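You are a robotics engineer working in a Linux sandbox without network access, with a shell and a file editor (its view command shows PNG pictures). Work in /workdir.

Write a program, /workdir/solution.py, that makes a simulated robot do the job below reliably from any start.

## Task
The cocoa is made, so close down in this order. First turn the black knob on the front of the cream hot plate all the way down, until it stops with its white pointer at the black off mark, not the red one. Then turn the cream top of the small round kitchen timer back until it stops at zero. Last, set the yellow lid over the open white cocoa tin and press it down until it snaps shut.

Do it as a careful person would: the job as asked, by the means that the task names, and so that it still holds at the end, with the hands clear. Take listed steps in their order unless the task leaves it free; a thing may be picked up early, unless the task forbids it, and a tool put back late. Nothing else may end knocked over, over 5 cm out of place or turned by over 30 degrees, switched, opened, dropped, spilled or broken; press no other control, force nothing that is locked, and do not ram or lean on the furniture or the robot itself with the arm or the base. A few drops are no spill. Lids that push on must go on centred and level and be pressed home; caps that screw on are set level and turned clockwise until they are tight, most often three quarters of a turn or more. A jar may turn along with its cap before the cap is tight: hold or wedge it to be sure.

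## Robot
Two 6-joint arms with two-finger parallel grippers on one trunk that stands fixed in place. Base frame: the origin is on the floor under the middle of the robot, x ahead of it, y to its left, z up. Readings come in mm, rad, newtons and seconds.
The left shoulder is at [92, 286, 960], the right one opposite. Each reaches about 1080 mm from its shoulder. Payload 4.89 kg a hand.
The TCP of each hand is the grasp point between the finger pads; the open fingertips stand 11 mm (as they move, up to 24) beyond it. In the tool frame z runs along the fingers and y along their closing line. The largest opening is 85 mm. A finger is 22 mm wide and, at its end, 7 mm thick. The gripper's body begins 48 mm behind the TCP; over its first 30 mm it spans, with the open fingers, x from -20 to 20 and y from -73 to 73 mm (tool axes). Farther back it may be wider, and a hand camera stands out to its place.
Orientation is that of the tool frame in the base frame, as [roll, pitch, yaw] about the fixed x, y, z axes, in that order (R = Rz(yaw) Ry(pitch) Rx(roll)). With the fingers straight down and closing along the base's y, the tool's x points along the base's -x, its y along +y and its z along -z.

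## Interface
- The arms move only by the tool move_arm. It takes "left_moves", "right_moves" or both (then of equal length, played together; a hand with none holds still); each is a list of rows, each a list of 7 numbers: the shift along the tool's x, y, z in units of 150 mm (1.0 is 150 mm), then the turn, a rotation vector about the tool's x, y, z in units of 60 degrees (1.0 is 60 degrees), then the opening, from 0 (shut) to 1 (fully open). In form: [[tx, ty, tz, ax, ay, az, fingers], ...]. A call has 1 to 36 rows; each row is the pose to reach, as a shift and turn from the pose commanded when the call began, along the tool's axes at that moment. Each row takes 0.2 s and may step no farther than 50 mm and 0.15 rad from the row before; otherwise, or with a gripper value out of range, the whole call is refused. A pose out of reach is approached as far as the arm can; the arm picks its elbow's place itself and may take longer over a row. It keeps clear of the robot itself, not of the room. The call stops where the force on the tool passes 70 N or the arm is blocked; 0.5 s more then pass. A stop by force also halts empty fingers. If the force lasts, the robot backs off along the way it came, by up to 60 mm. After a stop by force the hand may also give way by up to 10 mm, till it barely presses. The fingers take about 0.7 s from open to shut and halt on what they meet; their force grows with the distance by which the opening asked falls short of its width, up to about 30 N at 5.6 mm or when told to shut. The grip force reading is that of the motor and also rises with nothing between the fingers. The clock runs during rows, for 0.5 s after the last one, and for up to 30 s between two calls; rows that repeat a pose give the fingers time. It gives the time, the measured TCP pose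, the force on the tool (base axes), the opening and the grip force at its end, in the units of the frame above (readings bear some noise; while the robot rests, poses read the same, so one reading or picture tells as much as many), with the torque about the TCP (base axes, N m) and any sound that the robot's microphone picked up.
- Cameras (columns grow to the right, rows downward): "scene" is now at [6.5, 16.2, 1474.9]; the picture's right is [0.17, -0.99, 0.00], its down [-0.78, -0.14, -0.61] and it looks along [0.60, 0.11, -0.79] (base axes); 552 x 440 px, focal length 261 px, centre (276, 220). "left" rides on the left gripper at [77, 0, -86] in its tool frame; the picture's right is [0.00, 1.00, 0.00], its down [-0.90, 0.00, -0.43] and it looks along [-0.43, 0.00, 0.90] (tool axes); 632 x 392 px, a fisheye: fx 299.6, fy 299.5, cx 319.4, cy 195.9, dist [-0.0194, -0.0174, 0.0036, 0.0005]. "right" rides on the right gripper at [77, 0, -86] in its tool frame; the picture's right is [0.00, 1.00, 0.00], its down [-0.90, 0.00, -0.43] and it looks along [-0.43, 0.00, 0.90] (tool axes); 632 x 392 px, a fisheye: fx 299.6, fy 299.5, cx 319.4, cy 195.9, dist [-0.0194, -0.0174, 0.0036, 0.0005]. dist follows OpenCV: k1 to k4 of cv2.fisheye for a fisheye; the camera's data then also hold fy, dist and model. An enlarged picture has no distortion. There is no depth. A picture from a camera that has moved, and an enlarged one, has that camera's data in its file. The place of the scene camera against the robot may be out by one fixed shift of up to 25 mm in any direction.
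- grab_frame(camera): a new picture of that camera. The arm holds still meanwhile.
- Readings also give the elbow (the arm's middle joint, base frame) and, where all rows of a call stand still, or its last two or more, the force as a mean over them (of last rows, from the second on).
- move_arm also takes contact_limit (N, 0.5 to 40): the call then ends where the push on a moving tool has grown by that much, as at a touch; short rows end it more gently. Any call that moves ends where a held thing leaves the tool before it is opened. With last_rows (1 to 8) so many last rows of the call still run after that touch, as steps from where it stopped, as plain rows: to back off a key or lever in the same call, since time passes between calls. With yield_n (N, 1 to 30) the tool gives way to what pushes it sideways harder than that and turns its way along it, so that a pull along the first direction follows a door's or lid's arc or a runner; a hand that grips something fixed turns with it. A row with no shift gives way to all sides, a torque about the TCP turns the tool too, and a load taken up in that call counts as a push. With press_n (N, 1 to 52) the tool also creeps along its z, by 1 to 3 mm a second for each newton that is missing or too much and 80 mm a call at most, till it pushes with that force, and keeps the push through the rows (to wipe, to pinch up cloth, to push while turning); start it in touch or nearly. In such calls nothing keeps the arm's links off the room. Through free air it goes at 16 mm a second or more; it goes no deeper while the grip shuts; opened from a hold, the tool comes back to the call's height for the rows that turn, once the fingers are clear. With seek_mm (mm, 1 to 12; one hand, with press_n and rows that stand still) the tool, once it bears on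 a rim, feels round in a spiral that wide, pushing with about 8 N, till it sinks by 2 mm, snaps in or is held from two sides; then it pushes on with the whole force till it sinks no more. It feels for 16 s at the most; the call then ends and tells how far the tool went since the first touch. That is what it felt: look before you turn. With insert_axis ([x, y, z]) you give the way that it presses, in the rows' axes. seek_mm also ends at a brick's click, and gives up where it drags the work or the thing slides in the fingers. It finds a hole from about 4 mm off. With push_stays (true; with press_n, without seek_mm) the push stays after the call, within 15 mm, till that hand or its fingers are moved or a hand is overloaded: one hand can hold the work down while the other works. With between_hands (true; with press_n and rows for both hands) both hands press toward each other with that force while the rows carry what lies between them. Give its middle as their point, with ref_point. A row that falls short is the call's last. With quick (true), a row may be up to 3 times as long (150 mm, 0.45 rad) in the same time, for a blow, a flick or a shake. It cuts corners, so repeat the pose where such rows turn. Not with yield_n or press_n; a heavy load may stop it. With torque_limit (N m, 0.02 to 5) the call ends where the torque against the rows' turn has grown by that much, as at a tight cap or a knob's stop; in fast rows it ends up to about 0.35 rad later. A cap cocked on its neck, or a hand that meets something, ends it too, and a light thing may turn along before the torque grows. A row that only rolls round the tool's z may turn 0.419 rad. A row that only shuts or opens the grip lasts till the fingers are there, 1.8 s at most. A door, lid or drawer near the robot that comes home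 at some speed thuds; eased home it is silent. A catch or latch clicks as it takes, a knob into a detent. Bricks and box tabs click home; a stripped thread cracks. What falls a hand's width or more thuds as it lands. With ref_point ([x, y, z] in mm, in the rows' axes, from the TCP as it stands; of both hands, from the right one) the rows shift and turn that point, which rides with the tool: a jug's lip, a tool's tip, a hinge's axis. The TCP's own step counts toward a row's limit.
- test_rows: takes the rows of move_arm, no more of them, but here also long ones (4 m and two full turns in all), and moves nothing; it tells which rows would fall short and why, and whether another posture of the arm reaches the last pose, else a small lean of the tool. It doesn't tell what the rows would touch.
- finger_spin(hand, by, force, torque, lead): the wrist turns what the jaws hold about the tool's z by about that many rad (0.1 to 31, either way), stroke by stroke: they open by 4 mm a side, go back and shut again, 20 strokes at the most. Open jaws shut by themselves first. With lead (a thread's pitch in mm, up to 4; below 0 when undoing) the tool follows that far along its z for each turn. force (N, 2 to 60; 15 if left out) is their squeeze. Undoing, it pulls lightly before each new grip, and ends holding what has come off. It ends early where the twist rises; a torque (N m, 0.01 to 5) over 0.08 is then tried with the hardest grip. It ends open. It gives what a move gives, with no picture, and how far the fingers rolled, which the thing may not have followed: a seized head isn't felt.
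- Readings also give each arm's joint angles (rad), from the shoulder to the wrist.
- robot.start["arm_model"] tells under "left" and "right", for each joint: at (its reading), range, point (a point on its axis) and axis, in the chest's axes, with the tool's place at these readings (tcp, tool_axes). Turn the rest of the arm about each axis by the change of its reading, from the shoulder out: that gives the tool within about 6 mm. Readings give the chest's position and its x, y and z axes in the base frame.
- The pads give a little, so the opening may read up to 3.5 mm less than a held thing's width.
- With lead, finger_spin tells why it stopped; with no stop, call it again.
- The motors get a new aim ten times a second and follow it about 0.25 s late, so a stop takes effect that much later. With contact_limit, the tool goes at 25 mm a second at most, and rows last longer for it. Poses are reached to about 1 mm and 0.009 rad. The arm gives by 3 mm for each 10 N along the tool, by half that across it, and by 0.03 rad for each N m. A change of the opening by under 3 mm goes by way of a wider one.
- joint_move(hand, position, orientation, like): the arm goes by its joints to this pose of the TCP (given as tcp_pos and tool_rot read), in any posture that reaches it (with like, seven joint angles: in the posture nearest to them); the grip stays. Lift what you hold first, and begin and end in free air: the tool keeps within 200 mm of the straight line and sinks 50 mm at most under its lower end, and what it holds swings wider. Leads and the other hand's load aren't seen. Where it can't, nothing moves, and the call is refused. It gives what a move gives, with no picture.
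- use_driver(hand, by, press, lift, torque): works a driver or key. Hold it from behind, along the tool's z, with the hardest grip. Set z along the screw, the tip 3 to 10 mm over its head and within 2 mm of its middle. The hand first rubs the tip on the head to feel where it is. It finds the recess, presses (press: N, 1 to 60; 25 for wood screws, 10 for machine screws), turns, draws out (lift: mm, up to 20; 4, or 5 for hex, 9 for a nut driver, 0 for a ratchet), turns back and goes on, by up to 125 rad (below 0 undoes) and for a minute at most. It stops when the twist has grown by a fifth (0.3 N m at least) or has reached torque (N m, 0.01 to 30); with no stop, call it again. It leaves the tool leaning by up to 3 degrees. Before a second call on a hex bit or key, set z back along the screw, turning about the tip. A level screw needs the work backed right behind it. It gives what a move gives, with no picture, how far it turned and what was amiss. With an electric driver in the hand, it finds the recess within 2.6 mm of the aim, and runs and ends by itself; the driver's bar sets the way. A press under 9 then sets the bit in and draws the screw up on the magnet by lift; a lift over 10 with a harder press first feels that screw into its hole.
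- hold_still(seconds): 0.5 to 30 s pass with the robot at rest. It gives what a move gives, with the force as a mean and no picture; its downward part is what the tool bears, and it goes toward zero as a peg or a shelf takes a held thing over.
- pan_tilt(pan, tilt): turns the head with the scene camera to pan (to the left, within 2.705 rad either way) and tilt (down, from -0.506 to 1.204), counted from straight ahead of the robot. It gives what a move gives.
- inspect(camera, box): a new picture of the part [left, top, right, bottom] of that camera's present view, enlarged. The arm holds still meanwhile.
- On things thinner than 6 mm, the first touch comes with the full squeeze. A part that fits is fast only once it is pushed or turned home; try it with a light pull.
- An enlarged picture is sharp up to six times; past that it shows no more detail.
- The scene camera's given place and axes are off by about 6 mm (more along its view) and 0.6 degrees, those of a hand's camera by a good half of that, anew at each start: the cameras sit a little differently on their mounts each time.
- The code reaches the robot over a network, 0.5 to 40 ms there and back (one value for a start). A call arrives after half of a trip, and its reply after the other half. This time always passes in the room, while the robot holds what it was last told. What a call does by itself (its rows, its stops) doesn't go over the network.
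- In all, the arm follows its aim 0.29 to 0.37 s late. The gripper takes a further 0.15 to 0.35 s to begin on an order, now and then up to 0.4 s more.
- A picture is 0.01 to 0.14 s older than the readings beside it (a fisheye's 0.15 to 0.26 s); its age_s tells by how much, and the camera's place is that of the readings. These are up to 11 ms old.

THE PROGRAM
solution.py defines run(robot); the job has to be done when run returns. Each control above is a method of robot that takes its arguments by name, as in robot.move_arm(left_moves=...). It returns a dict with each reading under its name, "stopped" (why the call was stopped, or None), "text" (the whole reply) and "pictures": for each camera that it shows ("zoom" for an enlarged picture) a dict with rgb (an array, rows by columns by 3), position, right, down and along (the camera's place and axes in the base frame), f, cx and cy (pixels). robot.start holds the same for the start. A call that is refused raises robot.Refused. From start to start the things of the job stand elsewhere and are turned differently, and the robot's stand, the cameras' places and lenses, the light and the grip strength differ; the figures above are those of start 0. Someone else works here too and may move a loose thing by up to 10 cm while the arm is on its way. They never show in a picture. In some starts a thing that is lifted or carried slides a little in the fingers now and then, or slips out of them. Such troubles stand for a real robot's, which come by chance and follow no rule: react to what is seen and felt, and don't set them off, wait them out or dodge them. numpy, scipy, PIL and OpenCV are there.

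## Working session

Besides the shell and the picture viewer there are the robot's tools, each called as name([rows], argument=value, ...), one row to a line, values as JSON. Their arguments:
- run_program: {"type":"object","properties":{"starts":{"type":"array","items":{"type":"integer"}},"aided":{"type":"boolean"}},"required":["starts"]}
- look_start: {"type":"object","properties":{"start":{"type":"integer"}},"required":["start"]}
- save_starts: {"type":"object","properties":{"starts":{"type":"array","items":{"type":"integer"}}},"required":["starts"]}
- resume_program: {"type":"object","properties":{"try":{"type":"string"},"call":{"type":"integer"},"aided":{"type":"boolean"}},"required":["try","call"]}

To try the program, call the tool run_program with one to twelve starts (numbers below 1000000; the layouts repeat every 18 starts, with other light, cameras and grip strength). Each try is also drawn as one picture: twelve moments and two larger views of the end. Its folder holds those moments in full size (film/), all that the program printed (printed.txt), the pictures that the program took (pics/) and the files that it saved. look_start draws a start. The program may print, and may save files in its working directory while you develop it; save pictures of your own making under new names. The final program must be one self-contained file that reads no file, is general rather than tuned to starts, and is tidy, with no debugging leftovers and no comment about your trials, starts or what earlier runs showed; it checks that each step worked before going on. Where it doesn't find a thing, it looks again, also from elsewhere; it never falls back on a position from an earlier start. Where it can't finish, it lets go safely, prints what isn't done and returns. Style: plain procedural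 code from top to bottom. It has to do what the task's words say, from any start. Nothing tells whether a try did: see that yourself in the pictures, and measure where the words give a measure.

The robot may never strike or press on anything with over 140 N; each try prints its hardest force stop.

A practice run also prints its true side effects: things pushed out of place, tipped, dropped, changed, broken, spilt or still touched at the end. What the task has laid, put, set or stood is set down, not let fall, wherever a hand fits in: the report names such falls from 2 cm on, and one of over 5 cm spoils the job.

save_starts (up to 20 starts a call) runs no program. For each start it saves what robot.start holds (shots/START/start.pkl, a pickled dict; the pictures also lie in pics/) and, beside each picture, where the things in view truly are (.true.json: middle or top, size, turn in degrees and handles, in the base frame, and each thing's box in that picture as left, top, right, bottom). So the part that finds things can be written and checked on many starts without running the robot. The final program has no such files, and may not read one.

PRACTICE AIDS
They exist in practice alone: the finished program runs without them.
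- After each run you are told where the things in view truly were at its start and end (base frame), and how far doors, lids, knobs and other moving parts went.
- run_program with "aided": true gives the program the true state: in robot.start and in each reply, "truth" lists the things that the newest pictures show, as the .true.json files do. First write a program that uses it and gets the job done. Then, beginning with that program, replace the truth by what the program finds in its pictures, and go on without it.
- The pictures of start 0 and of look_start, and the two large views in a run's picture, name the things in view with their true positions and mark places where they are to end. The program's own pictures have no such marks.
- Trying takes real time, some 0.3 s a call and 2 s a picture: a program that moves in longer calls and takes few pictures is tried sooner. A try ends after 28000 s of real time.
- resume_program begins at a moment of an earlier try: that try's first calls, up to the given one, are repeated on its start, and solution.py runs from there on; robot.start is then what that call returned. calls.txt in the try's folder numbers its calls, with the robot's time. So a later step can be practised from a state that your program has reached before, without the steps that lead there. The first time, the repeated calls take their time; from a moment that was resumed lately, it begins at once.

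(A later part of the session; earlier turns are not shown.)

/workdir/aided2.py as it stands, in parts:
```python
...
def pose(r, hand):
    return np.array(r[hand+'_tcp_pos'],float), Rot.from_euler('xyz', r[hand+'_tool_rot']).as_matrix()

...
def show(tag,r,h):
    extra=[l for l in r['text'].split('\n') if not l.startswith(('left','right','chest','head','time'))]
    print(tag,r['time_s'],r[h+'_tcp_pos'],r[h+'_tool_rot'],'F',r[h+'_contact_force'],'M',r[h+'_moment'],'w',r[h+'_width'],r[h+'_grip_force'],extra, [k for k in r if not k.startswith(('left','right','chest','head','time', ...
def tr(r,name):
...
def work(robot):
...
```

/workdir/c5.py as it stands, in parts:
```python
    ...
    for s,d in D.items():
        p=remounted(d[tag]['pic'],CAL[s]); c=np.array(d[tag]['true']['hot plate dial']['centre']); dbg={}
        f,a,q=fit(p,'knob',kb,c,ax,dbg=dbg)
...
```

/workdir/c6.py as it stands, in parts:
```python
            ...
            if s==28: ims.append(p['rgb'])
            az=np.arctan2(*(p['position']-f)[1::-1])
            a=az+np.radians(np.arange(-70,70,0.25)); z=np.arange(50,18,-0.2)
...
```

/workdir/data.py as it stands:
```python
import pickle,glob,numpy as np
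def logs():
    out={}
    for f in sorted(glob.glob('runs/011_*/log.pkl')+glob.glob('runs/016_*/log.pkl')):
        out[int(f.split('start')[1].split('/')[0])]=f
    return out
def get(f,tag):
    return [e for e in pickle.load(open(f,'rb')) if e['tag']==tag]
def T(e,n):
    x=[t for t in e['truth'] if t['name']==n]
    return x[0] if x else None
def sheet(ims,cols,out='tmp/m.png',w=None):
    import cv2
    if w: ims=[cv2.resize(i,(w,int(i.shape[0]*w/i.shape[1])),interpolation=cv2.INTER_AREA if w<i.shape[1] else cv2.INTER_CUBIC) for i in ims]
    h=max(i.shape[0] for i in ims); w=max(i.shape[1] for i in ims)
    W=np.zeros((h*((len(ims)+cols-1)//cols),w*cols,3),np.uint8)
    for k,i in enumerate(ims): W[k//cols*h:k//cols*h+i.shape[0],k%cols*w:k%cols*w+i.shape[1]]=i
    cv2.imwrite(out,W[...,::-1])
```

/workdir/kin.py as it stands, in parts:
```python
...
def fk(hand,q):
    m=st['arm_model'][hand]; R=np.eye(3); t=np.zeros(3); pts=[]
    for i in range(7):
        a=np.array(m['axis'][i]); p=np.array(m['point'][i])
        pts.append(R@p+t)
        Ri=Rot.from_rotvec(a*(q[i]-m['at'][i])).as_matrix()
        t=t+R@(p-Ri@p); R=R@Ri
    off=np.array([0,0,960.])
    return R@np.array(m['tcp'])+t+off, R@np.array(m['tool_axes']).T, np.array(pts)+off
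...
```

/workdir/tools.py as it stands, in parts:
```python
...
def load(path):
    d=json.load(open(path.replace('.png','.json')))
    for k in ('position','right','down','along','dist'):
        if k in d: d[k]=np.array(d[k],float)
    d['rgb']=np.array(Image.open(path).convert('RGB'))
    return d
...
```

```bash
cd /workdir && for s in 20 22 23 25 26 27 28 30 31 32 34; do echo -n "$s: "; grep -h -A2 "lid grip" runs/016_start$s/printed.txt | tr '\n' ' ' | sed 's/(left hand): the force on the tool changed//; s/held1.*held3/held3/' | cut -c1-330; echo; done; head -1 runs/016_start34/printed.txt | cut -c1-100; grep -n "" runs/016_start34/calls.txt | sed -n 44,60p | cut -c1-160
```

```text
20: lid grip 1 [569.7, 19.5, 755.3] 84.1 37.6 held3 [-0. -0.  6.] 0 84.1; hook  set [0. 1. 6.] 0 84.1; press [621.9, 233.4, 866.5] [-3.1, 3.9, 14.7] snap 

22: lid grip 1 [569.8, 19.6, 755.2] 84.4 35.6 held3 [-1. -0.  6.] 0 84.4; hook  set [0. 1. 6.] 0 84.4; press [589.4, 239.8, 866.3] [-3.8, 0.6, 15.4] snap 

23: lid grip 3 [569.6, 19.7, 753.6] 83.9 43.6 held3 [ 2. -0.  4.] 0 83.9; hook  set [2. 0. 4.] 0 83.9; press [514.7, 136.4, 864.5] [-3.0, -1.2, 15.0] snap 

25: lid grip 1 [469.9, 21.2, 756.1] 84.1 42.0 held3 [ 0. -0.  7.] 1 84.1; hook  set [ 0. -0.  7.] 0 84.1; press [356.5, 210.9, 867.3] [-3.5, 5.3, 14.8] snap 

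26: lid grip 2 [570.1, 20.8, 754.9] 84.3 26.7 held3 [-1.  0.  0.] 0 84.2; hook  set [-0.  0.  0.] 0 84.2; press [626.6, 425.3, 860.7] [-4.4, 2.7, 13.2] snap 

27: lid grip 1 [569.9, 20.8, 753.5] 84.0 35.9 held3 [0. 0. 4.] 0 84.0; hook  set [-0. -0.  5.] 0 84.0; press [629.5, 232.9, 864.9] [-6.4, 1.2, 16.7] snap 

28: lid grip 1 [470.5, -28.5, 755.0] 84.2 19.4 held3 [1. 0. 6.] 1 84.2; hook  set [1. 0. 6.] 0 84.2; press [453.9, 230.3, 862.1] [-0.7, 2.6, 12.4] None 

30: lid grip 1 [520.3, 19.8, 755.6] 84.3 26.6 held3 [ 0. -0.  7.] 0 84.3; hook  set [ 1. -0.  7.] 0 84.3; press [516.7, 271.3, 866.4] [-2.6, 1.1, 14.9] snap 

31: lid grip 0 [519.9, -29.3, 755.5] 84.4 31.7 held3 [ 1. -0.  7.] 0 84.4; hook  set [1. 0. 6.] 0 84.4; press [433.8, 109.4, 866.8] [-5.2, -1.5, 13.3] snap 

32: lid grip 1 [570.3, 19.9, 755.3] 84.0 38.5 held3 [-0. -0.  6.] 1 84.0; hook  set [0. 0. 6.] 0 84.0; press [652.4, 357.2, 866.1] [-2.1, 0.6, 13.9] snap 

34: lid grip 1 [569.6, 70.7, 755.2] 84.7 36.7 held3 [-0. -0.  6.] 0 84.7; hook  set [-0. -0.  6.] 0 84.7; press [462.6, 238.6, 866.1] [-3.5, 3.9, 14.1] snap 

knob -0.03 knob -0.02 knob 0.01 knob -0.27 timer 61.7 36.2 turned 82.3 [ 0.9 -0.1  0. ] stopped in r
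44:44 69.8 s hold_still
45:45 69.8 s grab_frame
46:46 69.8 s inspect
47:47 71.7 s move_arm
48:48 74.2 s move_arm
49:49 75.5 s move_arm
50:50 76.5 s hold_still
51:51 76.5 s grab_frame
52:52 80.0 s move_arm
53:53 81.0 s hold_still
54:54 81.0 s grab_frame
55:55 82.1 s move_arm
56:56 83.0 s move_arm
57:57 83.8 s move_arm
58:58 84.9 s hold_still
59:59 84.9 s grab_frame
60:60 85.8 s move_arm
```

```bash
cd /workdir && cat > main.py <<'E'
"""Close down after making cocoa: hot plate off, timer back to zero, lid onto the tin.

The head camera finds each thing roughly. A hand camera then fits the thing's outline, after its
own mounting error has been measured from several sides. The right hand works the knob and the
timer, the left hand the lid. Lengths are in mm and angles in degrees.
"""
from collections import namedtuple
from types import SimpleNamespace

import cv2
import numpy as np
from scipy.ndimage import gaussian_filter1d
from scipy.optimize import least_squares
from scipy.spatial.transform import Rotation

X, Y, UP = np.eye(3)
TABLE = 740.0     # height of the table top
HOVER = 885.0     # lowest TCP height at which the fingertips clear the things in front
TRAVEL = 1010.0   # TCP height for crossing the table

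# A round thing: (radius, height) along its axis from its foot, and the height of its foot.
Thing = namedtuple("Thing", "name profile level")
PLATE = Thing("hot plate", [(52.0, 0)], TABLE + 64)
KNOB = Thing("knob", [(13.5, 3), (13.5, 9), (12.0, 12)], TABLE + 32)
TIMER = Thing("timer", [(32.2, 34), (32.0, 46), (30.2, 51), (27.0, 56), (20.0, 62)], TABLE)
TIN = Thing("tin", [(38.3, 0)], TABLE + 126)
LID = Thing("lid", [(41.5, 1), (40.7, 14), (39.0, 17.5)], TABLE)

KNOB_OUT = 114.0   # from the middle of the heating disc to the middle of the knob
LID_HEIGHT = 18.0
LID_SEAT = 15.0    # how far the shut lid reaches down over the rim


class Stuck(Exception):
    """A step cannot be finished."""


# ---------------------------------------------------------------- geometry

def dot(a, b):
    return np.sum(a * b, axis=-1, keepdims=True)


def unit(v):
    return v / np.sqrt(dot(v, v))


def flat(v):
    return v * [1, 1, 0]


def apart(a, b):
    """Distance between two points, seen from above."""
    return np.linalg.norm(flat(a - b), axis=-1)


def at_height(point, z):
    return flat(point) + UP * z


def bearing(v):
    return np.degrees(np.arctan2(v[1], v[0]))


def heading(degrees):
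    """Level unit vectors with these bearings."""
    a = np.radians(degrees)
    return np.stack([np.cos(a), np.sin(a), 0 * a], axis=-1)


def ring(n):
    return heading(np.arange(n) * 360 / n)


def wrap(degrees):
    return (degrees + 180) % 360 - 180


def turn(axis, degrees):
    return Rotation.from_rotvec(axis * np.radians(degrees)).as_matrix()


def down(yaw):
    """Tool axes with the fingers straight down; at yaw 0 the camera is on the robot's side."""
    return turn(UP, yaw) @ np.diag([-1.0, 1.0, -1.0])


def ramp(x, zero, one):
    return np.clip((x - zero) / (one - zero), 0, 1)


def grid(middle, reach, step):
    """Points of a level square grid round a point."""
    ticks = np.arange(-reach, reach + step / 2, step)
    return middle + (ticks[:, None, None] * X + ticks[None, :, None] * Y).reshape(-1, 3)


# ---------------------------------------------------------------- pictures

def camera_axes(pic):
    return np.array([pic["right"], pic["down"], pic["along"]]).T


def remounted(pic, error):
    """The picture with its camera shifted by error[:3] and turned by error[3:], in its own axes."""
    axes = camera_axes(pic)
    right, below, along = (axes @ Rotation.from_rotvec(error[3:]).as_matrix()).T
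    return dict(pic, position=pic["position"] + axes @ error[:3], right=right, down=below, along=along)


def project(pic, points):
    x, y, z = np.moveaxis((points - pic["position"]) @ camera_axes(pic), -1, 0)
    if pic.get("model") == "fisheye":
        r = np.maximum(np.hypot(x, y), 1e-9)
        angle = np.arctan2(r, z)
        scale = angle * np.polyval([*pic["dist"][::-1], 1], angle ** 2) / r
    else:
        scale = 1 / np.maximum(z, 1e-3)
    return np.stack([pic["cx"] + pic["f"] * x * scale, pic["cy"] + pic.get("fy", pic["f"]) * y * scale], axis=-1)


def sample(pic, image, points):
    """Values of an image of this picture at a 2-D array of points in the room."""
    return cv2.remap(image, project(pic, points).astype(np.float32), None, cv2.INTER_LINEAR)


def tones(pic):
    """Log colours, and for each pixel how free of colour and how yellow it is (0 to 1)."""
    rgb = pic["rgb"].astype(np.float32) + 10
    r, g, b = np.moveaxis(rgb, -1, 0)
    return SimpleNamespace(colour=np.log(rgb), red=np.log(r), blue=np.log(b),
                           plain=ramp(np.log(r / b), 0.45, 0.25),
                           yellow=ramp((g - 0.4 * r - 0.6 * b) / g, 0.03, 0.25))


def outline(thing, feet, axis, eye, n):
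    """n points on the outline of the thing as seen from eye, and the outward normals there."""
    radius, height = np.array(thing.profile).T
    feet = feet[..., None, :]
    view = unit(feet + axis * height.mean() - eye)
    side = unit(np.cross(view, axis + [1e-3, 1e-3, 0]))
    normals = across = ring(n)[:, :1] * side + ring(n)[:, 1:2] * np.cross(side, view)
    for _ in range(3):
        rise = dot(normals, axis)
        outward = normals - rise * axis
        widest = np.argmax(np.sqrt(dot(outward, outward)) * radius + rise * height, axis=-1)[..., None]
        points = feet + unit(outward) * radius[widest] + axis * height[widest]
        normals = unit(across - view * dot(across, points - eye) / dot(view, points - eye))
    return points, normals


def likeness(pic, thing, feet, axis=UP):
    """For each place in feet, how much the picture looks like the thing standing there (up to 1)."""
    tone = tones(pic)
    rim, out = outline(thing, feet, axis, pic["position"], 24)
    middle = rim.mean(axis=1, keepdims=True)
    inside = np.concatenate([middle + (rim - middle) * part for part in (0.3, 0.6, 0.85)], axis=1)
    if thing is LID:
        return sample(pic, tone.yellow, inside).mean(1) - sample(pic, tone.yellow, rim + 7 * out).mean(1)
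    plain = sample(pic, tone.plain, inside).mean(1)
    shades = sample(pic, tone.blue, inside)
    shade = np.median(shades, axis=1, keepdims=True)
    if thing is TIN:
        change = sample(pic, tone.colour, rim + 6 * out) - sample(pic, tone.colour, rim - 6 * out)
        return plain * ramp(np.linalg.norm(change, axis=-1), 0.1, 0.35).mean(1) ** 2
    if thing is TIMER:
        darker = ramp(shade - sample(pic, tone.blue, rim + 7 * out), 0.05, 0.4)
        return (plain - 2 * shades.std(1)) * darker.mean(1) ** 3
    around = rim + out * (22 if thing is PLATE else 4)
    cream = sample(pic, tone.plain, around) * ramp(sample(pic, tone.blue, around) - shade, 0.3, 0.8)
    if thing is PLATE:
        return (plain - shades.std(1)) * cream.mean(1) ** 2
    return plain * (2 * cream.mean(1) - ramp(shades - shade, 0.2, 0.6).mean(1))


def label_likeness(pic, mouths):
    """How much the wall under each of these tin mouths looks like the white label, from the side."""
    tone = tones(pic)
    front = unit(flat(pic["position"] - mouths))[:, None]

    def wall(image, angles, depths, radius=39):
        angle, depth = (m.reshape(-1, 1) for m in np.meshgrid(np.radians(angles), depths))
        outward = np.cos(angle) * front + np.sin(angle) * np.cross(front, UP)
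        return sample(pic, image, mouths[:, None] + radius * outward - UP * depth)

    angles, depths = [-55, -25, 0, 25, 55], [31, 51, 71, 91, 111]
    label = wall(tone.blue, angles, depths)
    white = np.percentile(label, 65, axis=1, keepdims=True)
    score = ramp(label - white, -0.8, -0.3).mean(1) * wall(tone.plain, angles, depths).mean(1)
    for border in ((angles, [6]), (angles, [126], 50), ([-90], depths, 48), ([90], depths, 48)):
        score *= 0.2 + 0.8 * ramp(white - wall(tone.blue, *border), 0.1, 0.5).mean(1)
    return score


def best_places(places, scores, count, least):
    """The highest-scoring places that lie well apart, best first."""
    found = []
    while len(found) < count and scores.max() > least:
        found.append(places[scores.argmax()])
        scores = np.where(apart(places, found[-1]) > 80, scores, 0)
    return found


def fit_outline(pic, thing, foot, axis=UP, may_tilt=False):
    """Pull the thing's outline onto the edges in the picture: foot, axis, share of it that fits."""
    tone = tones(pic)
    image = tone.yellow if thing is LID else -tone.red if thing in (KNOB, PLATE) else tone.blue
    stiffness = np.array([0.02] * 3 + [3 if may_tilt else 1000] * 3)
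    for reach in (6, 4, 2.5, 1.5):
        points, normals = outline(thing, foot, axis, pic["position"], 90)
        steps = np.arange(-reach - 4, reach + 4.01, 0.1)
        across = sample(pic, image, points[:, None] + normals[:, None] * steps[:, None])
        if thing is TIN:  # its rim is a bright line; the other outlines are steps
            edge = -100 * gaussian_filter1d(across, 5, order=2)[:, 40:-40]
        else:
            edge = -10 * gaussian_filter1d(across, max(5, 2.5 * reach), order=1)[:, 40:-40]
        seen = edge.max(1) > 0.05
        offsets = steps[40:-40][edge.argmax(1)][seen]
        slopes = np.hstack([normals, np.cross(points - foot, normals)])[seen]
        change = least_squares(lambda x: np.r_[slopes @ x - offsets, stiffness * x], np.zeros(6),
                               loss="soft_l1" if reach > 3 else "cauchy", f_scale=0.4).x
        foot, axis = foot + change[:3], Rotation.from_rotvec(change[3:]).apply(axis)
    return foot, axis, np.sum(np.abs(slopes @ change - offsets) < 0.7) / len(points)


def mid_height(thing):
    return np.mean([height for _, height in thing.profile])


def locate(pic, thing, places, axis=UP):
    """The foot of the thing, which stands near one of these places, or None if it is not seen."""
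    eye, lift = pic["position"], axis * mid_height(thing)
    for place in best_places(places, likeness(pic, thing, places, axis), 3, 0.3):
        foot, _, fitting = fit_outline(pic, thing, place, axis)
        sight = foot + lift - eye
        stretch = (thing.level + lift[2] - eye[2]) / sight[2]
        if fitting > 0.5 and abs(stretch - 1) < 0.12:
            return eye + sight * stretch - lift
    return None


def mounting_error(views, level):
    """Camera error that makes all views (picture, point) show one point at this height, or None."""
    def misses(x):
        rows = [x[:6] / [2.5, 2.5, 5, 0.005, 0.005, 0.005]]
        for pic, point in views:
            true = remounted(pic, x[:6])
            sight = camera_axes(true) @ camera_axes(pic).T @ (point - pic["position"])
            miss = true["position"] + sight - [x[6], x[7], level]
            in_depth = dot(miss, unit(sight)) * unit(sight)
            rows.append((miss - in_depth) / 0.3 + in_depth / 1.5)
        return np.concatenate(rows)

    best = least_squares(misses, np.r_[np.zeros(6), views[-1][1][:2]], x_scale="jac")
    return best.x[:6] if np.abs(best.fun[6:]).max() < 4 else None


# ---------------------------------------------------------------- moving

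def new_arm(robot, side):
    base = np.array(robot.start["arm_model"][side]["point"][0], dtype=float)
    return SimpleNamespace(robot=robot, side=side, base=base, reply=robot.start,
                           mount=np.zeros(6), sounds=[], lid_from=None)


def reading(arm, name):
    return np.array(arm.reply[f"{arm.side}_{name}"], dtype=float)


def pose(arm):
    return reading(arm, "tcp_pos"), Rotation.from_euler("xyz", reading(arm, "tool_rot")).as_matrix()


def follow(arm, poses, opening, **options):
    """One call through these poses; False if it was stopped on the way."""
    here, axes = pose(arm)
    rows = [[*((place - here) @ axes / 150).tolist(),
             *(Rotation.from_matrix(axes.T @ tool).as_rotvec(degrees=True) / 60).tolist(), opening]
            for place, tool in poses]
    arm.reply = arm.robot.move_arm(**{f"{arm.side}_moves": rows}, **options)
    if arm.reply.get("heard"):
        arm.sounds.append(str(arm.reply["heard"]))
    return not arm.reply["stopped"]


def stay(arm, opening, rows=1, **options):
    """Stand still, to work the fingers or to press."""
    return follow(arm, [pose(arm)] * rows, opening, **options)


def slide(arm, place, tool, opening, step=40.0, **options):
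    """Go straight to a pose in rows of this length; False if stopped on the way."""
    here, axes = pose(arm)
    spin = Rotation.from_matrix(tool @ axes.T).as_rotvec()
    count = int(max(np.linalg.norm(place - here) / step, np.linalg.norm(spin) / 0.13)) + 1
    poses = [(here + (place - here) * part, Rotation.from_rotvec(spin * part).as_matrix() @ axes)
             for part in np.arange(1, count + 1) / count]
    return all(follow(arm, poses[first:first + 30], opening, **options) for first in range(0, count, 30))


def move(arm, place, tool, opening, step=40.0, within=6.0):
    """Go to a pose through free air, correcting until the hand is this near to it."""
    for _ in range(4):
        if slide(arm, place, tool, opening, step) and np.linalg.norm(pose(arm)[0] - place) < within:
            return
        if arm.reply["stopped"] and arm.lid_from is None:
            break
    if np.linalg.norm(pose(arm)[0] - place) > 6:
        raise Stuck(f"the {arm.side} hand could not get to {np.round(place)}")


def easy_yaw(arm, place):
    """The yaw that leaves the wrist in the middle of its range when the hand is over this place."""
    return bearing(place - arm.base) + 15 * np.sign(arm.base[1])


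def present_yaw(arm):
    place, axes = pose(arm)
    middle = easy_yaw(arm, place)
    return middle + wrap(bearing(axes[:, 1]) - 90 - middle)


def hover(arm, place, yaw, opening=1.0):
    """Bring the hand to a place, fingers down, crossing high if it is not already near."""
    here, axes = pose(arm)
    far = apart(here, place) > 120
    height = max(here[2], place[2], TRAVEL if far else HOVER)
    if here[2] < height - 30:
        move(arm, at_height(here, height), axes, opening)
    start = present_yaw(arm)
    if abs(yaw - start) > 150:
        move(arm, at_height((here + place) / 2, height), down((start + yaw) / 2), opening)
    if far and height > place[2] + 30:
        move(arm, at_height(place, height), down(yaw), opening)
    move(arm, place, down(yaw), opening)


def park(arm):
    """Out to the side, clear of the table's things and of the head camera's view."""
    hover(arm, np.array([480, 520 * np.sign(arm.base[1]), 1100]), 0)


# ---------------------------------------------------------------- finding things

def look(arm):
    arm.reply = arm.robot.hold_still(seconds=0.5)
    return remounted(arm.robot.grab_frame(camera=arm.side)["pictures"][arm.side], arm.mount)


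def look_closer(arm, pic, point, half):
    """An enlarged picture of the part of pic within this many pixels of the point."""
    height, width = pic["rgb"].shape[:2]
    u, v = np.clip(project(pic, point), half, [width - half, height - half]).astype(int).tolist()
    reply = arm.robot.inspect(camera=arm.side, box=[u - half, v - half, u + half, v + half])
    return remounted(reply["pictures"]["zoom"], arm.mount)


def see(pic, thing, guess, reach=120):
    return locate(pic, thing, grid(at_height(guess, thing.level), reach, 4))


def guesses(arm, thing):
    """Likely places of the thing: as the head sees it, then as the hand sees it from high up."""
    places = grid(np.array([750, 75, thing.level]), 520, 6.5)
    places = places[(places[:, 0] > 280) & (apart(places, arm.base) < (1300 if thing is PLATE else 950))]
    for pan in (5, -10):
        park(arm)
        arm.robot.pan_tilt(pan=float(np.radians(pan)), tilt=0.85)
        pic = arm.robot.grab_frame(camera="scene")["pictures"]["scene"]
        scores = likeness(pic, thing, places)
        if thing is TIN:
            scores *= label_likeness(pic, places)
        yield from best_places(places, scores, 2, 0.2)
    for x in (420, 640):
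        hover(arm, np.array([x, 150 * np.sign(arm.base[1]), 1150]), 0)
        yield from best_places(places, likeness(look(arm), thing, places), 2, 0.4)


def find(arm, thing, last_seen=None):
    """Bring the hand over a thing that stands on the table, and return the place of its foot."""
    def look_from_above(guess):
        hover(arm, at_height(guess, TRAVEL), easy_yaw(arm, guess))
        return see(look(arm), thing, guess)

    foot = None if last_seen is None else look_from_above(last_seen)
    if foot is not None:
        return foot
    for guess in guesses(arm, thing):
        foot = look_from_above(guess)
        if foot is not None:
            return foot
    raise Stuck(f"the {thing.name} is nowhere to be seen")


def calibrate(arm, thing):
    """Find the thing and measure the hand camera's mounting error by viewing it from four sides."""
    foot = None
    low = max(HOVER, thing.level + 45)
    for _ in range(4):
        foot = find(arm, thing, foot)
        views = []
        for side, shift, rise in ((-135, 55, 50), (-45, 0, 0), (45, 55, 50), (135, 0, 0)):
            yaw = easy_yaw(arm, foot) + side
            hover(arm, at_height(foot + shift * heading(yaw), low + rise), yaw)
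            pic = look(arm)
            seen = see(pic, thing, foot, 20)
            if seen is not None:
                views.append((pic, fit_outline(pic, thing, seen)[0] + UP * mid_height(thing)))
        error = mounting_error(views, thing.level + mid_height(thing)) if len(views) == 4 else None
        if error is not None:
            arm.mount = error
            return foot
    raise Stuck(f"the views of the {thing.name} do not agree")


# ---------------------------------------------------------------- the hot plate

def knob_pose(knob, facing, swing, back):
    """Tool pose that leans in to the knob from above, swung clockwise about the knob's axis."""
    swung = turn(-facing, swing)
    tool = swung @ turn(np.cross(facing, UP), -35) @ down(bearing(-facing))
    return knob - swung @ (6 * UP) - tool[:, 2] * (22 + back), tool


def see_knob(pic, guess):
    """Middle of the knob and the way that the hot plate faces, or None."""
    disc = see(pic, PLATE, guess)
    if disc is None:
        return None
    places = grid(at_height(disc, KNOB.level), KNOB_OUT + 15, 2)
    places = places[(np.abs(apart(places, disc) - KNOB_OUT) < 15) & (places[:, 0] < disc[0] - 70)]
    knob = locate(pic, KNOB, places, unit(flat(pic["position"] - disc)))
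    if knob is None:
        return None
    facing = unit(flat(knob - disc))
    knob = locate(pic, KNOB, knob[None], facing)
    return None if knob is None else (knob, facing)


def face_knob(arm):
    """Find the hot plate and bring the hand in front of its knob: knob, facing, last picture."""
    for guess in guesses(arm, PLATE):
        facing = -X
        knob = at_height(guess + KNOB_OUT * facing, KNOB.level)
        hover(arm, knob_pose(knob, facing, 0, 300)[0], 0)
        for back in (260, 170, 80):
            move(arm, *knob_pose(knob, facing, 0, back), 1.0)
            pic = look(arm)
            seen = see_knob(pic, knob - KNOB_OUT * facing)
            if seen is None:
                move(arm, *knob_pose(knob, facing, 0, 300), 1.0)
                break
            knob, facing = seen
        else:
            return knob, facing, pic
    raise Stuck("the hot plate's knob is nowhere to be seen")


def turn_to_off(arm, pic, knob, facing):
    """Clockwise angle from the white pointer to the black mark that does not pass the red one."""
    zoom = look_closer(arm, pic, knob, 75)
    rgb = zoom["rgb"].astype(np.float32)
    clock = np.arange(0, 360, 0.5)
    spokes = np.array([turn(-facing, angle) @ UP for angle in clock])
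    face = knob + 12 * facing + spokes[:, None] * np.arange(6, 11, 0.5)[:, None]
    white = sample(zoom, rgb.min(axis=2), face).mean(1)
    on_pointer = white > (white.max() + np.median(white)) / 2
    pointer = bearing(heading(clock[on_pointer]).mean(0))

    def redness(angle):
        sideways = turn(-facing, angle) @ UP
        patch = knob - 14 * facing + np.arange(20, 38, 0.3)[:, None, None] * sideways \
            + np.arange(-6, 6, 0.3)[:, None] * UP
        return np.percentile(sample(zoom, rgb[..., 0] - rgb[..., 1], patch), 95)

    black, red = sorted((90, 270), key=redness)
    if on_pointer.mean() > 0.12 or redness(red) < redness(black) + 15:
        raise Stuck("the knob's pointer or marks cannot be made out")
    return (black - red) % 360 - (pointer - red) % 360


def twist_knob(arm, knob, facing, angle):
    """Turn the knob in short strokes, with a grip so light that it slips at the stop."""
    way = np.sign(angle)
    start = 2 - 14 * way
    move(arm, *knob_pose(knob, facing, start, 40), 0.5, within=0.8)
    if slide(arm, *knob_pose(knob, facing, start, 0), 0.5, step=5, contact_limit=6):
        count = int(np.ceil(abs(angle) / 28))
        for _ in range(count):
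            move(arm, *knob_pose(knob, facing, start, 0), 0.45, within=0.8)
            stay(arm, 0.28)
            swings = start + np.minimum(np.arange(2, 36, 2), abs(angle) / count) * way
            follow(arm, [knob_pose(knob, facing, swing, 0) for swing in swings], 0.28)
            stay(arm, 0.45)
    place, tool = pose(arm)
    move(arm, place - 40 * tool[:, 2], tool, 0.45)


def turn_off_hot_plate(arm):
    knob, facing, pic = face_knob(arm)
    before = None
    for _ in range(6):
        left = turn_to_off(arm, pic, knob, facing)
        if before is not None and (abs(left) < 1.5 or abs(left) < 6 and abs(left - before) < 1):
            move(arm, *knob_pose(knob, facing, 0, 300), 1.0)
            return
        twist_knob(arm, knob, facing, left + 12 * np.sign(left))
        before = left
        move(arm, *knob_pose(knob, facing, 0, 80), 1.0)
        pic = look(arm)
        seen = see_knob(pic, knob - KNOB_OUT * facing)
        if seen is None:
            move(arm, *knob_pose(knob, facing, 0, 300), 1.0)
            knob, facing, pic = face_knob(arm)
        else:
            knob, facing = seen
    raise Stuck("the knob's pointer does not get to the off mark")


# ---------------------------------------------------------------- the timer

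def read_timer(arm, foot):
    """Angle from the 0 of the scale to the red mark, viewed all round; None if it is not clear."""
    clock = np.arange(0, 360, 0.25)
    ink, red = np.zeros(len(clock)), np.zeros(len(clock))
    for side in (135, 45, -45, -135):
        yaw = easy_yaw(arm, foot) + side
        hover(arm, at_height(foot - 50 * heading(yaw), HOVER), yaw)
        pic = look(arm)
        seen = see(pic, TIMER, foot, 12)
        if seen is None or apart(seen, foot) > 4:
            return None
        zoom = look_closer(arm, pic, seen + 40 * UP, 62)
        near = np.abs(wrap(clock - yaw - 180)) < 46
        wall = fit_outline(zoom, TIMER, seen)[0] + 31.5 * heading(clock[near])[:, None]
        r, g, _ = np.moveaxis(zoom["rgb"].astype(np.float32) + 10, -1, 0)
        numerals = sample(zoom, g, wall + np.arange(41.5, 46, 0.25)[:, None] * UP)
        paper = cv2.dilate(numerals.max(1), np.ones((41, 1)))
        ink[near] = ramp(numerals / paper, 0.7, 0.4).max(1)
        red[near] = sample(zoom, ramp(r / g, 2.0, 2.8), wall + np.arange(22, 29, 0.5)[:, None] * UP).mean(1)

    # The scale has a narrow 0, wide numerals at 10, 20, 40 and 50 minutes, and none at 30.
    printed = np.abs(wrap(clock)) < 3.75
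    for minutes in (10, 20, 40, 50):
        printed |= np.abs(wrap(clock - 6 * minutes)) < 7.5
    match = [np.corrcoef(ink, np.roll(printed, shift))[0, 1] for shift in range(len(clock))]
    red = gaussian_filter1d(red, 8, mode="wrap")
    if not (np.max(match) > 0.75 and red.max() > 0.2):
        return None
    return (clock[red.argmax()] - clock[np.argmax(match)] + 4) % 360 - 4


def twist_timer(arm, foot, angle):
    """Turn the top back, pressing down so that the table holds the timer's base."""
    yaw = easy_yaw(arm, foot) - angle / 2
    hover(arm, at_height(foot, HOVER), yaw)
    move(arm, foot + 95 * UP, down(yaw), 1.0, within=0.8)
    seen = see(look(arm), TIMER, foot, 12)
    if seen is not None and apart(seen, foot) < 4 \
            and slide(arm, seen + 57 * UP, down(yaw), 1.0, step=5, contact_limit=6):
        stay(arm, 0.0)
        if abs(reading(arm, "width") - 62) < 5:
            press = float(min(12, 0.6 * reading(arm, "grip_force")))
            stay(arm, 0.0, rows=6, press_n=press)
            place, tool = pose(arm)
            follow(arm, [(place, turn(UP, part) @ tool) for part in np.linspace(0, angle, 36)], 0.0, press_n=press)
        stay(arm, 1.0)
    place, tool = pose(arm)
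    move(arm, at_height(place, HOVER), tool, 1.0)


def zero_timer(arm, foot):
    turned = False
    for _ in range(8):
        foot = find(arm, TIMER, foot)
        left = read_timer(arm, foot)
        if left is None:
            continue
        if turned and left < 2:
            return
        twist_timer(arm, foot, min(left + 4, 120))
        turned = True
    raise Stuck("the timer's scale does not show zero")


# ---------------------------------------------------------------- the lid

def see_held_lid(arm, pic):
    """Foot of the lid in tool axes and the lid's tilt from level; None if it is not in the hand."""
    place, tool = pose(arm)
    offsets = grid(np.zeros(3), 16, 2)[:, [0, 2, 1]] + 15 * UP
    feet = place + offsets @ tool.T
    scores = likeness(pic, LID, feet, -tool[:, 2])
    if scores.max() < 0.6 or reading(arm, "width") < 70:
        return None
    foot, axis, _ = fit_outline(pic, LID, feet[scores.argmax()], -tool[:, 2], may_tilt=True)
    return (foot - place) @ tool, np.degrees(np.arccos(min(1, -axis @ tool[:, 2])))


def roomy_yaw(arm, lid, tin):
    """A yaw for gripping the lid that keeps the camera and the knuckles away from the tin."""
    yaws = easy_yaw(arm, lid) + np.arange(-130, 131, 10)
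    room = [min(apart(lid + down(yaw) @ part, tin) for part in (95 * X, 65 * Y, -65 * Y)) for yaw in yaws]
    return yaws[np.argmax(np.minimum(room, 130) - 0.01 * np.abs(yaws - yaws.mean()))]


def pick_lid(arm, lid, tin):
    """Grip the lid round its skirt and lift it; False if that did not work."""
    yaw = roomy_yaw(arm, lid, tin)
    hover(arm, at_height(lid, HOVER), yaw)
    for height in (HOVER, TABLE + 45):
        move(arm, at_height(lid, height), down(yaw), 1.0, step=25, within=0.8)
        seen = see(look(arm), LID, lid, 12)
        if seen is None or apart(seen, lid) > 6:
            return False
        lid = seen

    # The open fingers barely pass the skirt, so feel for a yaw at which they do.
    for twist in (0, 11, 5.5, 17, -5.5):
        tool = down(yaw + twist)
        move(arm, lid + 35 * UP, tool, 1.0, within=0.7)
        if slide(arm, lid + 15 * UP, tool, 1.0, step=1.5, contact_limit=4):
            break
    if pose(arm)[0][2] > TABLE + 28:
        return False
    stay(arm, 0.0)
    arm.lid_from = pose(arm)
    move(arm, at_height(lid, TIN.level + 75), tool, 0.0, step=25)
    return True


def put_lid_back(arm):
    """Set the lid down where it was picked up, if it is still in the hand, and open the hand."""
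    if arm.lid_from is not None and reading(arm, "width") > 70:
        place, tool = arm.lid_from
        hover(arm, at_height(place, TIN.level + 75), bearing(tool[:, 1]) - 90, 0.0)
        move(arm, place + 35 * UP, tool, 0.0, step=25)
        slide(arm, place - 15 * UP, tool, 0.0, step=2, contact_limit=6)
    release(arm)


def release(arm):
    stay(arm, 1.0)
    arm.lid_from = None
    place, tool = pose(arm)
    slide(arm, place - 30 * tool[:, 2], tool, 1.0, step=5)


def hook_pose(tin, tool, held, beyond, depth, tilt):
    """Pose with the lid tilted and its low edge this far beyond and below the far side of the rim."""
    tilted = tool @ turn(X, tilt)
    return tin + tool[:, 1] * (39 + beyond) - UP * depth - tilted @ (held + 39 * Y), tilted


def set_lid(arm, tin):
    """Hook the held lid over the rim of the tin and level it; False if it is not sitting there."""
    yaw = easy_yaw(arm, tin)
    tool = down(yaw)
    for _ in range(3):
        hover(arm, tin + 55 * heading(yaw) + 95 * UP, yaw, 0.0)
        pic = look(arm)
        seen, held = see(pic, TIN, tin), see_held_lid(arm, pic)
        if seen is None or held is None:
            return False
        tin, shift = seen, apart(seen, tin)
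        if shift < 10:
            break

    way = np.array([(4, -5, 9), (4, 4, 9), (-3.5, 4, 9), (-6, 7, 0), (-6, 10, 0)])
    move(arm, *hook_pose(tin, tool, held[0], 4, -25, 9), 0.0, step=20)
    for _ in range(2):
        move(arm, *hook_pose(tin, tool, held[0], *way[0]), 0.0, step=10, within=0.7)
        before, held = held, see_held_lid(arm, look(arm))
        if held is None or held[1] > 6:
            return False
        if np.linalg.norm(held[0] - before[0]) < 1:
            break
    steps = np.concatenate([np.linspace(a, b, n + 1)[1:] for a, b, n in zip(way, way[1:], (6, 8, 14, 4))])
    follow(arm, [hook_pose(tin, tool, held[0], *step) for step in steps], 0.0, contact_limit=4)
    return lid_depth(arm) > 7


def lid_depth(arm):
    """How far the held lid, if it is level, reaches below the height of the tin's rim."""
    held = see_held_lid(arm, look(arm))
    place, tool = pose(arm)
    if held is None or held[1] > 5 or tool[2, 2] > -0.998:
        return 0
    return TIN.level - (place + tool @ held[0])[2]


def snapped(arm):
    return any("snap" in sound for sound in arm.sounds)


def see_lid_on_tin(arm, tin):
    """Foot of the lid if it lies level at the height of the tin's mouth, else None."""
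    hover(arm, at_height(tin, TIN.level + 70), present_yaw(arm))
    pic = look(arm)
    feet = grid(tin - LID_SEAT * UP, 40, 3)
    scores = likeness(pic, LID, feet)
    foot, axis, fitting = fit_outline(pic, LID, feet[scores.argmax()], may_tilt=True)
    sits = scores.max() > 0.6 and fitting > 0.5 and abs(foot[2] - feet[0, 2]) < 6 and axis[2] > 0.99
    return foot if sits else None


def press_with_fingertips(arm, foot):
    """Press the middle of the lid down with the shut hand, harder and harder until it snaps."""
    tool = pose(arm)[1]
    touch = at_height(foot, TIN.level - LID_SEAT + LID_HEIGHT + 24)
    move(arm, touch + 20 * UP, tool, 0.2, within=1.0)
    slide(arm, touch - 6 * UP, tool, 0.2, step=2, contact_limit=4)
    for force in (20, 32, 45):
        if not snapped(arm):
            stay(arm, 0.2, rows=8, press_n=force)
    move(arm, touch + 40 * UP, tool, 0.2, step=10)


def close_tin(arm):
    tin = calibrate(arm, TIN)
    lid = None
    for _ in range(8):
        tin = find(arm, TIN, tin)
        lid = find(arm, LID, lid)
        if not pick_lid(arm, lid, tin):
            continue
        arm.sounds.clear()
        if set_lid(arm, tin):
            stay(arm, 0.0, rows=8, press_n=15)
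            borne = reading(arm, "contact_force")[2] > 5
            if snapped(arm) or borne and abs(lid_depth(arm) - LID_SEAT) < 4:
                break
        put_lid_back(arm)
    else:
        raise Stuck("the lid could not be set on the tin")

    tin = at_height(pose(arm)[0], TIN.level)
    release(arm)
    foot = see_lid_on_tin(arm, tin)
    if foot is not None and not snapped(arm):
        press_with_fingertips(arm, foot)
        foot = see_lid_on_tin(arm, tin)
    if foot is None:
        raise Stuck("the lid does not sit level on the tin")
    if not snapped(arm):
        raise Stuck("the lid is on the tin but did not snap shut")


# ---------------------------------------------------------------- the job

def run(robot):
    left, right = new_arm(robot, "left"), new_arm(robot, "right")
    to_do = ["turn the hot plate off", "turn the timer back to zero", "snap the lid onto the tin"]
    try:
        park(left)
        timer = calibrate(right, TIMER)
        turn_off_hot_plate(right)
        print("Done:", to_do.pop(0))
        zero_timer(right, timer)
        print("Done:", to_do.pop(0))
        park(right)
        close_tin(left)
        print("Done:", to_do.pop(0))
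        park(left)
    except (Stuck, robot.Refused) as trouble:
        print(f"Stopped because {trouble}. Not done: {'; '.join(to_do) or 'clear the hands'}.")
        for arm in (right, left):
            try:
                put_lid_back(arm)
                park(arm)
            except (Stuck, robot.Refused) as trouble:
                print(f"The {arm.side} hand is not clear: {trouble}.")
E
cat > t1.py <<'E'
from main import *
import pickle,time,sys
np.set_printoptions(precision=1,suppress=True,linewidth=220)
D=pickle.load(open('tmp/D.pkl','rb')); CR=pickle.load(open('tmp/calR.pkl','rb')); CL=pickle.load(open('tmp/calL.pkl','rb'))
NM={LID.name:'lid',TIMER.name:'dial',TIN.name:'cocoa tin',PLATE.name:'electric hot plate'}
def tr(e,th): return at_height(np.array(e['true'][NM[th.name]]['centre']),th.level)
t0=time.time()
for s,d in D.items():
    out=f'{s:3d}'
    for th in (PLATE,TIMER,TIN,LID):
        places = grid(np.array([750, 75, th.level]), 520, 6.5); places=places[places[:,0]>280]
        p=d['scene']['pic']; sc=likeness(p,th,places)
        if th is TIN: sc*=label_likeness(p,places)
        dist=apart(places,tr(d['scene'],th))
        i=np.argmax(np.where(dist<60,sc,-9)); j=np.argmax(np.where(dist>=80,sc,-9))
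        out+=f' | {th.name} {sc[i]:.2f} e{dist[i]:3.0f} o {sc[j]:.2f} {places[j,0]:4.0f},{places[j,1]:4.0f}'
    print(out)
print(time.time()-t0)
E
python t1.py
```

```text
 11 | hot plate 0.95 e 25 o 0.37 1101, 400 | timer 0.59 e 13 o 0.46 1108, 212 | tin 0.89 e  4 o 0.39  848,  75 | lid 0.83 e 11 o 0.15  893, 595
 15 | hot plate 0.87 e 37 o 0.35 1042, 446 | timer 0.69 e 17 o 0.50 1062, 264 | tin 0.47 e 21 o 0.30  802, 120 | lid 0.94 e 13 o 0.22  444,-133
  3 | hot plate 0.88 e 15 o 0.51 1120, 374 | timer 0.80 e 11 o 0.53 1134, 186 | tin 0.78 e 12 o 0.42  860,  49 | lid 0.74 e 17 o 0.06  308, 361
 20 | hot plate 0.90 e 59 o 0.57 1062,-140 | timer 0.73 e 32 o 0.47  984, 101 | tin 0.45 e 33 o 0.41  860,  88 | lid 0.92 e 30 o 0.10  692, -10
 22 | hot plate 0.86 e 14 o 0.34 1179, 406 | timer 0.78 e  5 o 0.50 1192, 218 | tin 0.49 e 10 o 0.36  906,  75 | lid 0.91 e  6 o 0.20  730, -68
 23 | hot plate 0.85 e 42 o 0.46 1140, 426 | timer 0.64 e 32 o 0.62  490, 146 | tin 0.76 e 20 o 0.37 1056, 127 | lid 0.95 e 23 o 0.21  724, -29
 24 | hot plate 0.88 e 30 o 0.32 1042, 452 | timer 0.69 e 13 o 0.47  906, 146 | tin 0.54 e 10 o 0.22  964, -42 | lid 0.93 e  6 o 0.14  614,  -3
 25 | hot plate 0.97 e  8 o 0.53 1068, 420 | timer 0.76 e  3 o 0.51 1088, 231 | tin 0.77 e  6 o 0.38  815,  88 | lid 0.93 e  8 o 0.09  685,-263
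 26 | hot plate 0.91 e 20 o 0.53 1140, 406 | timer 0.74 e 12 o 0.51 1153, 218 | tin 0.75 e 18 o 0.55  886,  82 | lid 0.93 e 15 o 0.07  711, -55
 27 | hot plate 0.93 e 21 o 0.45 1146, 420 | timer 0.79 e 15 o 0.49 1172, 238 | tin 0.53 e 16 o 0.46  886,  94 | lid 0.87 e 13 o 0.17  666,-224
 28 | hot plate 0.93 e 21 o 0.53 1049, 387 | timer 0.66 e  7 o 0.65  412, 238 | tin 0.59 e 16 o 0.32  796,  42 | lid 0.90 e 10 o 0.08  510,-308
 30 | hot plate 0.92 e 17 o 0.55 1101, 400 | timer 0.69 e  4 o 0.50  971,  94 | tin 0.33 e  7 o 0.37  854,  82 | lid 0.90 e 10 o 0.08  678, -62
 31 | hot plate 0.90 e  5 o 0.40 1127, 361 | timer 0.79 e  5 o 0.41 1140, 172 | tin 0.52 e  9 o 0.37  867,  42 | lid 0.86 e 11 o 0.13  685, -81
 32 | hot plate 0.91 e 46 o 0.47 1056,-159 | timer 0.71 e 27 o 0.43 1146, 212 | tin 0.61 e 29 o 0.46  874,  75 | lid 0.96 e 22 o 0.17  698, -62
 34 | hot plate 0.92 e 40 o 0.38 1127, 439 | timer 0.81 e 25 o 0.65  425, 224 | tin 0.48 e 23 o 0.43  874, 114 | lid 0.94 e 21 o 0.12  698,-140
31.396754026412964
```

```bash
cd /workdir && python - <<'E'
s=open('main.py').read()
s=s.replace("""    angles, depths = [-55, -25, 0, 25, 55], [31, 51, 71, 91, 111]""","""    angles, depths = [-55, -25, 0, 25, 55], [31, 51, 71, 91, 111]""")
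s=s.replace("""    score = ramp(label - white, -0.8, -0.3).mean(1) * wall(tone.plain, angles, depths).mean(1)
""","""    mouth = np.median(sample(pic, tone.blue, mouths[:, None] + 28 * ring(12)), axis=1)
    score = ramp(white[:, 0] - mouth, -0.1, 0.2) * wall(tone.plain, angles, depths).mean(1)
    for angle in angles:
        score *= ramp(np.sort(wall(tone.blue, [angle], depths) - white)[:, 2:].mean(1), -0.9, -0.4)
""")
s=s.replace("darker = ramp(shade - sample(pic, tone.blue, rim + 7 * out), 0.05, 0.4)","darker = ramp(shade - sample(pic, tone.blue, rim + 5 * out), 0.05, 0.4)")
open('main.py','w').write(s)
E
sed -i 's/for th in (PLATE,TIMER,TIN,LID)/for th in (TIMER,TIN)/' t1.py; python t1.py
```

```text
 11 | timer 0.59 e 13 o 0.42 1114, 212 | tin 0.92 e  4 o 0.51  841,  75
 15 | timer 0.69 e 17 o 0.40  906, 134 | tin 0.13 e 11 o 0.27  964, 146
  3 | timer 0.80 e 11 o 0.50 1134, 186 | tin 0.94 e 12 o 0.42  848,  42
 20 | timer 0.73 e 32 o 0.38 1134, 218 | tin 0.49 e 33 o 0.56  860,  88
 22 | timer 0.78 e  5 o 0.45 1192, 218 | tin 0.54 e 10 o 0.56  906,  75
 23 | timer 0.64 e 32 o 0.52  490, 146 | tin 0.83 e 20 o 0.41  886, 108
 24 | timer 0.69 e 13 o 0.45 1056, 270 | tin 0.25 e 13 o 0.22  964,-146
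 25 | timer 0.76 e  3 o 0.43  334, 205 | tin 0.68 e  4 o 0.33  815,  94
 26 | timer 0.74 e 12 o 0.46 1160, 218 | tin 0.76 e 18 o 0.87  886,  82
 27 | timer 0.79 e 15 o 0.40 1010, 101 | tin 0.58 e 16 o 0.63  886,  94
 28 | timer 0.66 e  7 o 0.55  412, 238 | tin 0.51 e 21 o 0.45  802,  56
 30 | timer 0.69 e  4 o 0.46 1120, 218 | tin 0.40 e  9 o 0.45  841,  82
 31 | timer 0.79 e  5 o 0.41 1140, 172 | tin 0.68 e  9 o 0.48  860,  30
 32 | timer 0.71 e 27 o 0.38 1146, 205 | tin 0.68 e 29 o 0.63  874,  75
 34 | timer 0.81 e 25 o 0.52  418, 224 | tin 0.32 e 19 o 0.30  880, 120
18.00113868713379
```

```bash
cd /workdir && python - <<'E'
s=open('main.py').read()
s=s.replace("""    for angle in angles:
        score *= ramp(np.sort(wall(tone.blue, [angle], depths) - white)[:, 2:].mean(1), -0.9, -0.4)
""","""    score *= ramp(label - white, -0.8, -0.3).mean(1)
""")
s=s.replace("""rim + 6 * out) - sample(pic, tone.colour, rim - 6 * out)""","""rim + 7 * out) - sample(pic, tone.colour, rim - 7 * out)""")
open('main.py','w').write(s)
E
sed -i 's/for th in (TIMER,TIN)/for th in (TIN,)/' t1.py; python t1.py
cat > t2.py <<'E'
from main import *
import pickle,time,sys
np.set_printoptions(precision=1,suppress=True,linewidth=220)
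D=pickle.load(open('tmp/D.pkl','rb')); CR=pickle.load(open('tmp/calR.pkl','rb')); CL=pickle.load(open('tmp/calL.pkl','rb'))
NM={LID.name:'lid',TIMER.name:'dial',TIN.name:'cocoa tin',PLATE.name:'electric hot plate'}
def tr(e,th): return at_height(np.array(e['true'][NM[th.name]]['centre']),th.level)
rng=np.random.default_rng(0)
for th,tags,C in ((TIMER,('timA','timC','timD'),CR),(TIN,('tinA','tinB','held2'),CL),(LID,('lidA','lidC','lidD'),CL),(PLATE,('knobA','knobB','knobC','knobD'),CR)):
    for tag in tags:
        R=[]
        for s,d in D.items():
            p=remounted(d[tag]['pic'],C[s]); c=tr(d[tag],th)
            places=grid(c+flat(rng.uniform(-60,60,3)),120,4); sc=likeness(p,th,places); dist=apart(places,c)
            f=locate(p,th,places)
            if f is None: print('MISS',s,tag,sc[dist<10].max()); continue
            g,_,q=fit_outline(p,th,f); v=unit(flat(c-p['position']))
            R.append([(f-c)@v,(f-c)@np.cross(v,UP),np.linalg.norm(g-p['position'])/np.linalg.norm(f-p['position'])*100-100,q*100,sc[dist<10].max()*100,sc[dist>30].max()*100])
        R=np.array(R); print(th.name,tag,R.mean(0),R.std(0),'min',R.min(0)[2:5],'max',R.max(0)[[2,5]])
E
python t2.py
```

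```text
 11 | tin 0.89 e  4 o 0.47  841,  75
 15 | tin 0.53 e 12 o 0.29  964, 146
  3 | tin 0.78 e 12 o 0.36  854,  36
 20 | tin 0.63 e 33 o 0.50  860,  88
 22 | tin 0.49 e 10 o 0.39  906,  75
 23 | tin 0.80 e 20 o 0.41  880,  94
 24 | tin 0.51 e 10 o 0.19  789, 120
 25 | tin 0.81 e  6 o 0.40  815,  88
 26 | tin 0.73 e 18 o 0.50  880,  82
 27 | tin 0.62 e 25 o 0.52  886,  94
 28 | tin 0.60 e 12 o 0.34  796,  56
 30 | tin 0.36 e  9 o 0.38  848,  75
 31 | tin 0.63 e  9 o 0.35  860,  30
 32 | tin 0.65 e 29 o 0.48  874,  75
 34 | tin 0.46 e 23 o 0.41  874, 114
10.09327483177185
timer timA [-0.1 -0.3  0.  98.2 69.1 31.5] [ 0.5  0.5  0.2  2.5  5.5 20.7] min [-0.3 91.1 60.6] max [ 0.2 64.6]
timer timC [-0.2  0.1 -0.1 96.4 74.8 14.3] [0.5 0.5 0.2 4.6 6.3 8.4] min [-0.3 82.2 58. ] max [ 0.4 32.7]
timer timD [-0.2 -0.5  0.  98.1 73.  28.3] [ 0.5  0.7  0.1  1.8  4.8 24.2] min [-0.2 94.4 64.8] max [ 0.3 65.6]
tin tinA [ 0.2 -0.3  0.1 94.7 98.2 57.4] [ 0.7  0.6  0.1  3.   2.  11.4] min [-0.1 88.9 94.6] max [ 0.3 82.6]
tin tinB [-0.3 -0.2 -0.1 95.  99.  61.7] [ 0.5  0.7  0.1  2.5  1.5 12.4] min [-0.3 90.  95.6] max [ 0.2 80.3]
tin held2 [ 0.  -0.5 -0.  97.6 96.5 55.3] [ 0.7  0.6  0.1  1.7  5.3 15.2] min [-0.2 93.3 83.8] max [ 0.1 76.6]
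lid lidA [ 1.7  0.5 -0.6 78.8 95.  35.5] [0.9 0.8 0.7 5.2 8.  1.5] min [-2.3 71.1 70. ] max [-0.  38.2]
lid lidC [  1.6  -0.4  -1.1  82.2 100.   36.4] [0.6 0.8 0.9 9.5 0.1 1.2] min [-2.  53.3 99.7] max [ 1.4 39.1]
lid lidD [ 1.6 -0.7 -0.7 82.9 99.8 39.9] [ 1.   0.8  1.7 12.6  0.3  1. ] min [-1.8 50.  98.6] max [ 4.4 42.1]
hot plate knobA [-10.3   0.4   1.5  93.1  91.   67.8] [1.3 0.8 0.6 5.7 0.8 1.9] min [ 0.8 83.3 89.6] max [ 2.7 73.1]
hot plate knobB [-15.   -0.6   3.8  73.2  77.6  67.6] [2.2 0.6 1.1 3.5 9.3 6.9] min [ 2.2 66.7 52.3] max [ 6.5 76.6]
hot plate knobC [-14.6   0.8   3.6  73.2  84.7  75.8] [2.1 0.7 1.1 2.6 1.9 4.7] min [ 2.  66.7 81.2] max [ 6.2 84.2]
hot plate knobD [-15.1   0.1   3.8  74.6  79.8  71.5] [2.4 0.7 1.3 3.5 4.8 4.8] min [ 2.3 68.9 67.4] max [ 6.9 78.6]
```

```bash
cd /workdir && cat > t3.py <<'E'
from main import *
import pickle
from data import sheet
D=pickle.load(open('tmp/D.pkl','rb')); CR=pickle.load(open('tmp/calR.pkl','rb'))
ims=[]
for s in (20,27):
  for tag in ('knobA','knobD'):
    p=remounted(D[s][tag]['pic'],CR[s]); c=at_height(np.array(D[s][tag]['true']['electric hot plate']['centre']),804)
    im=cv2.resize(p['rgb'],None,fx=5,fy=5,interpolation=cv2.INTER_CUBIC)
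    for z,r,col in ((0,52,(255,0,0)),(-8,58,(0,255,0))):
        for u,v in project(p,c+UP*z+r*ring(60)): cv2.circle(im,(int(u*5+2),int(v*5+2)),2,col,-1)
    u,v=(project(p,c)*5).astype(int); ims.append(im[v-200:v+200,u-400:u+400])
sheet(ims,2)
E
python t3.py
```

```text
(no output)
```

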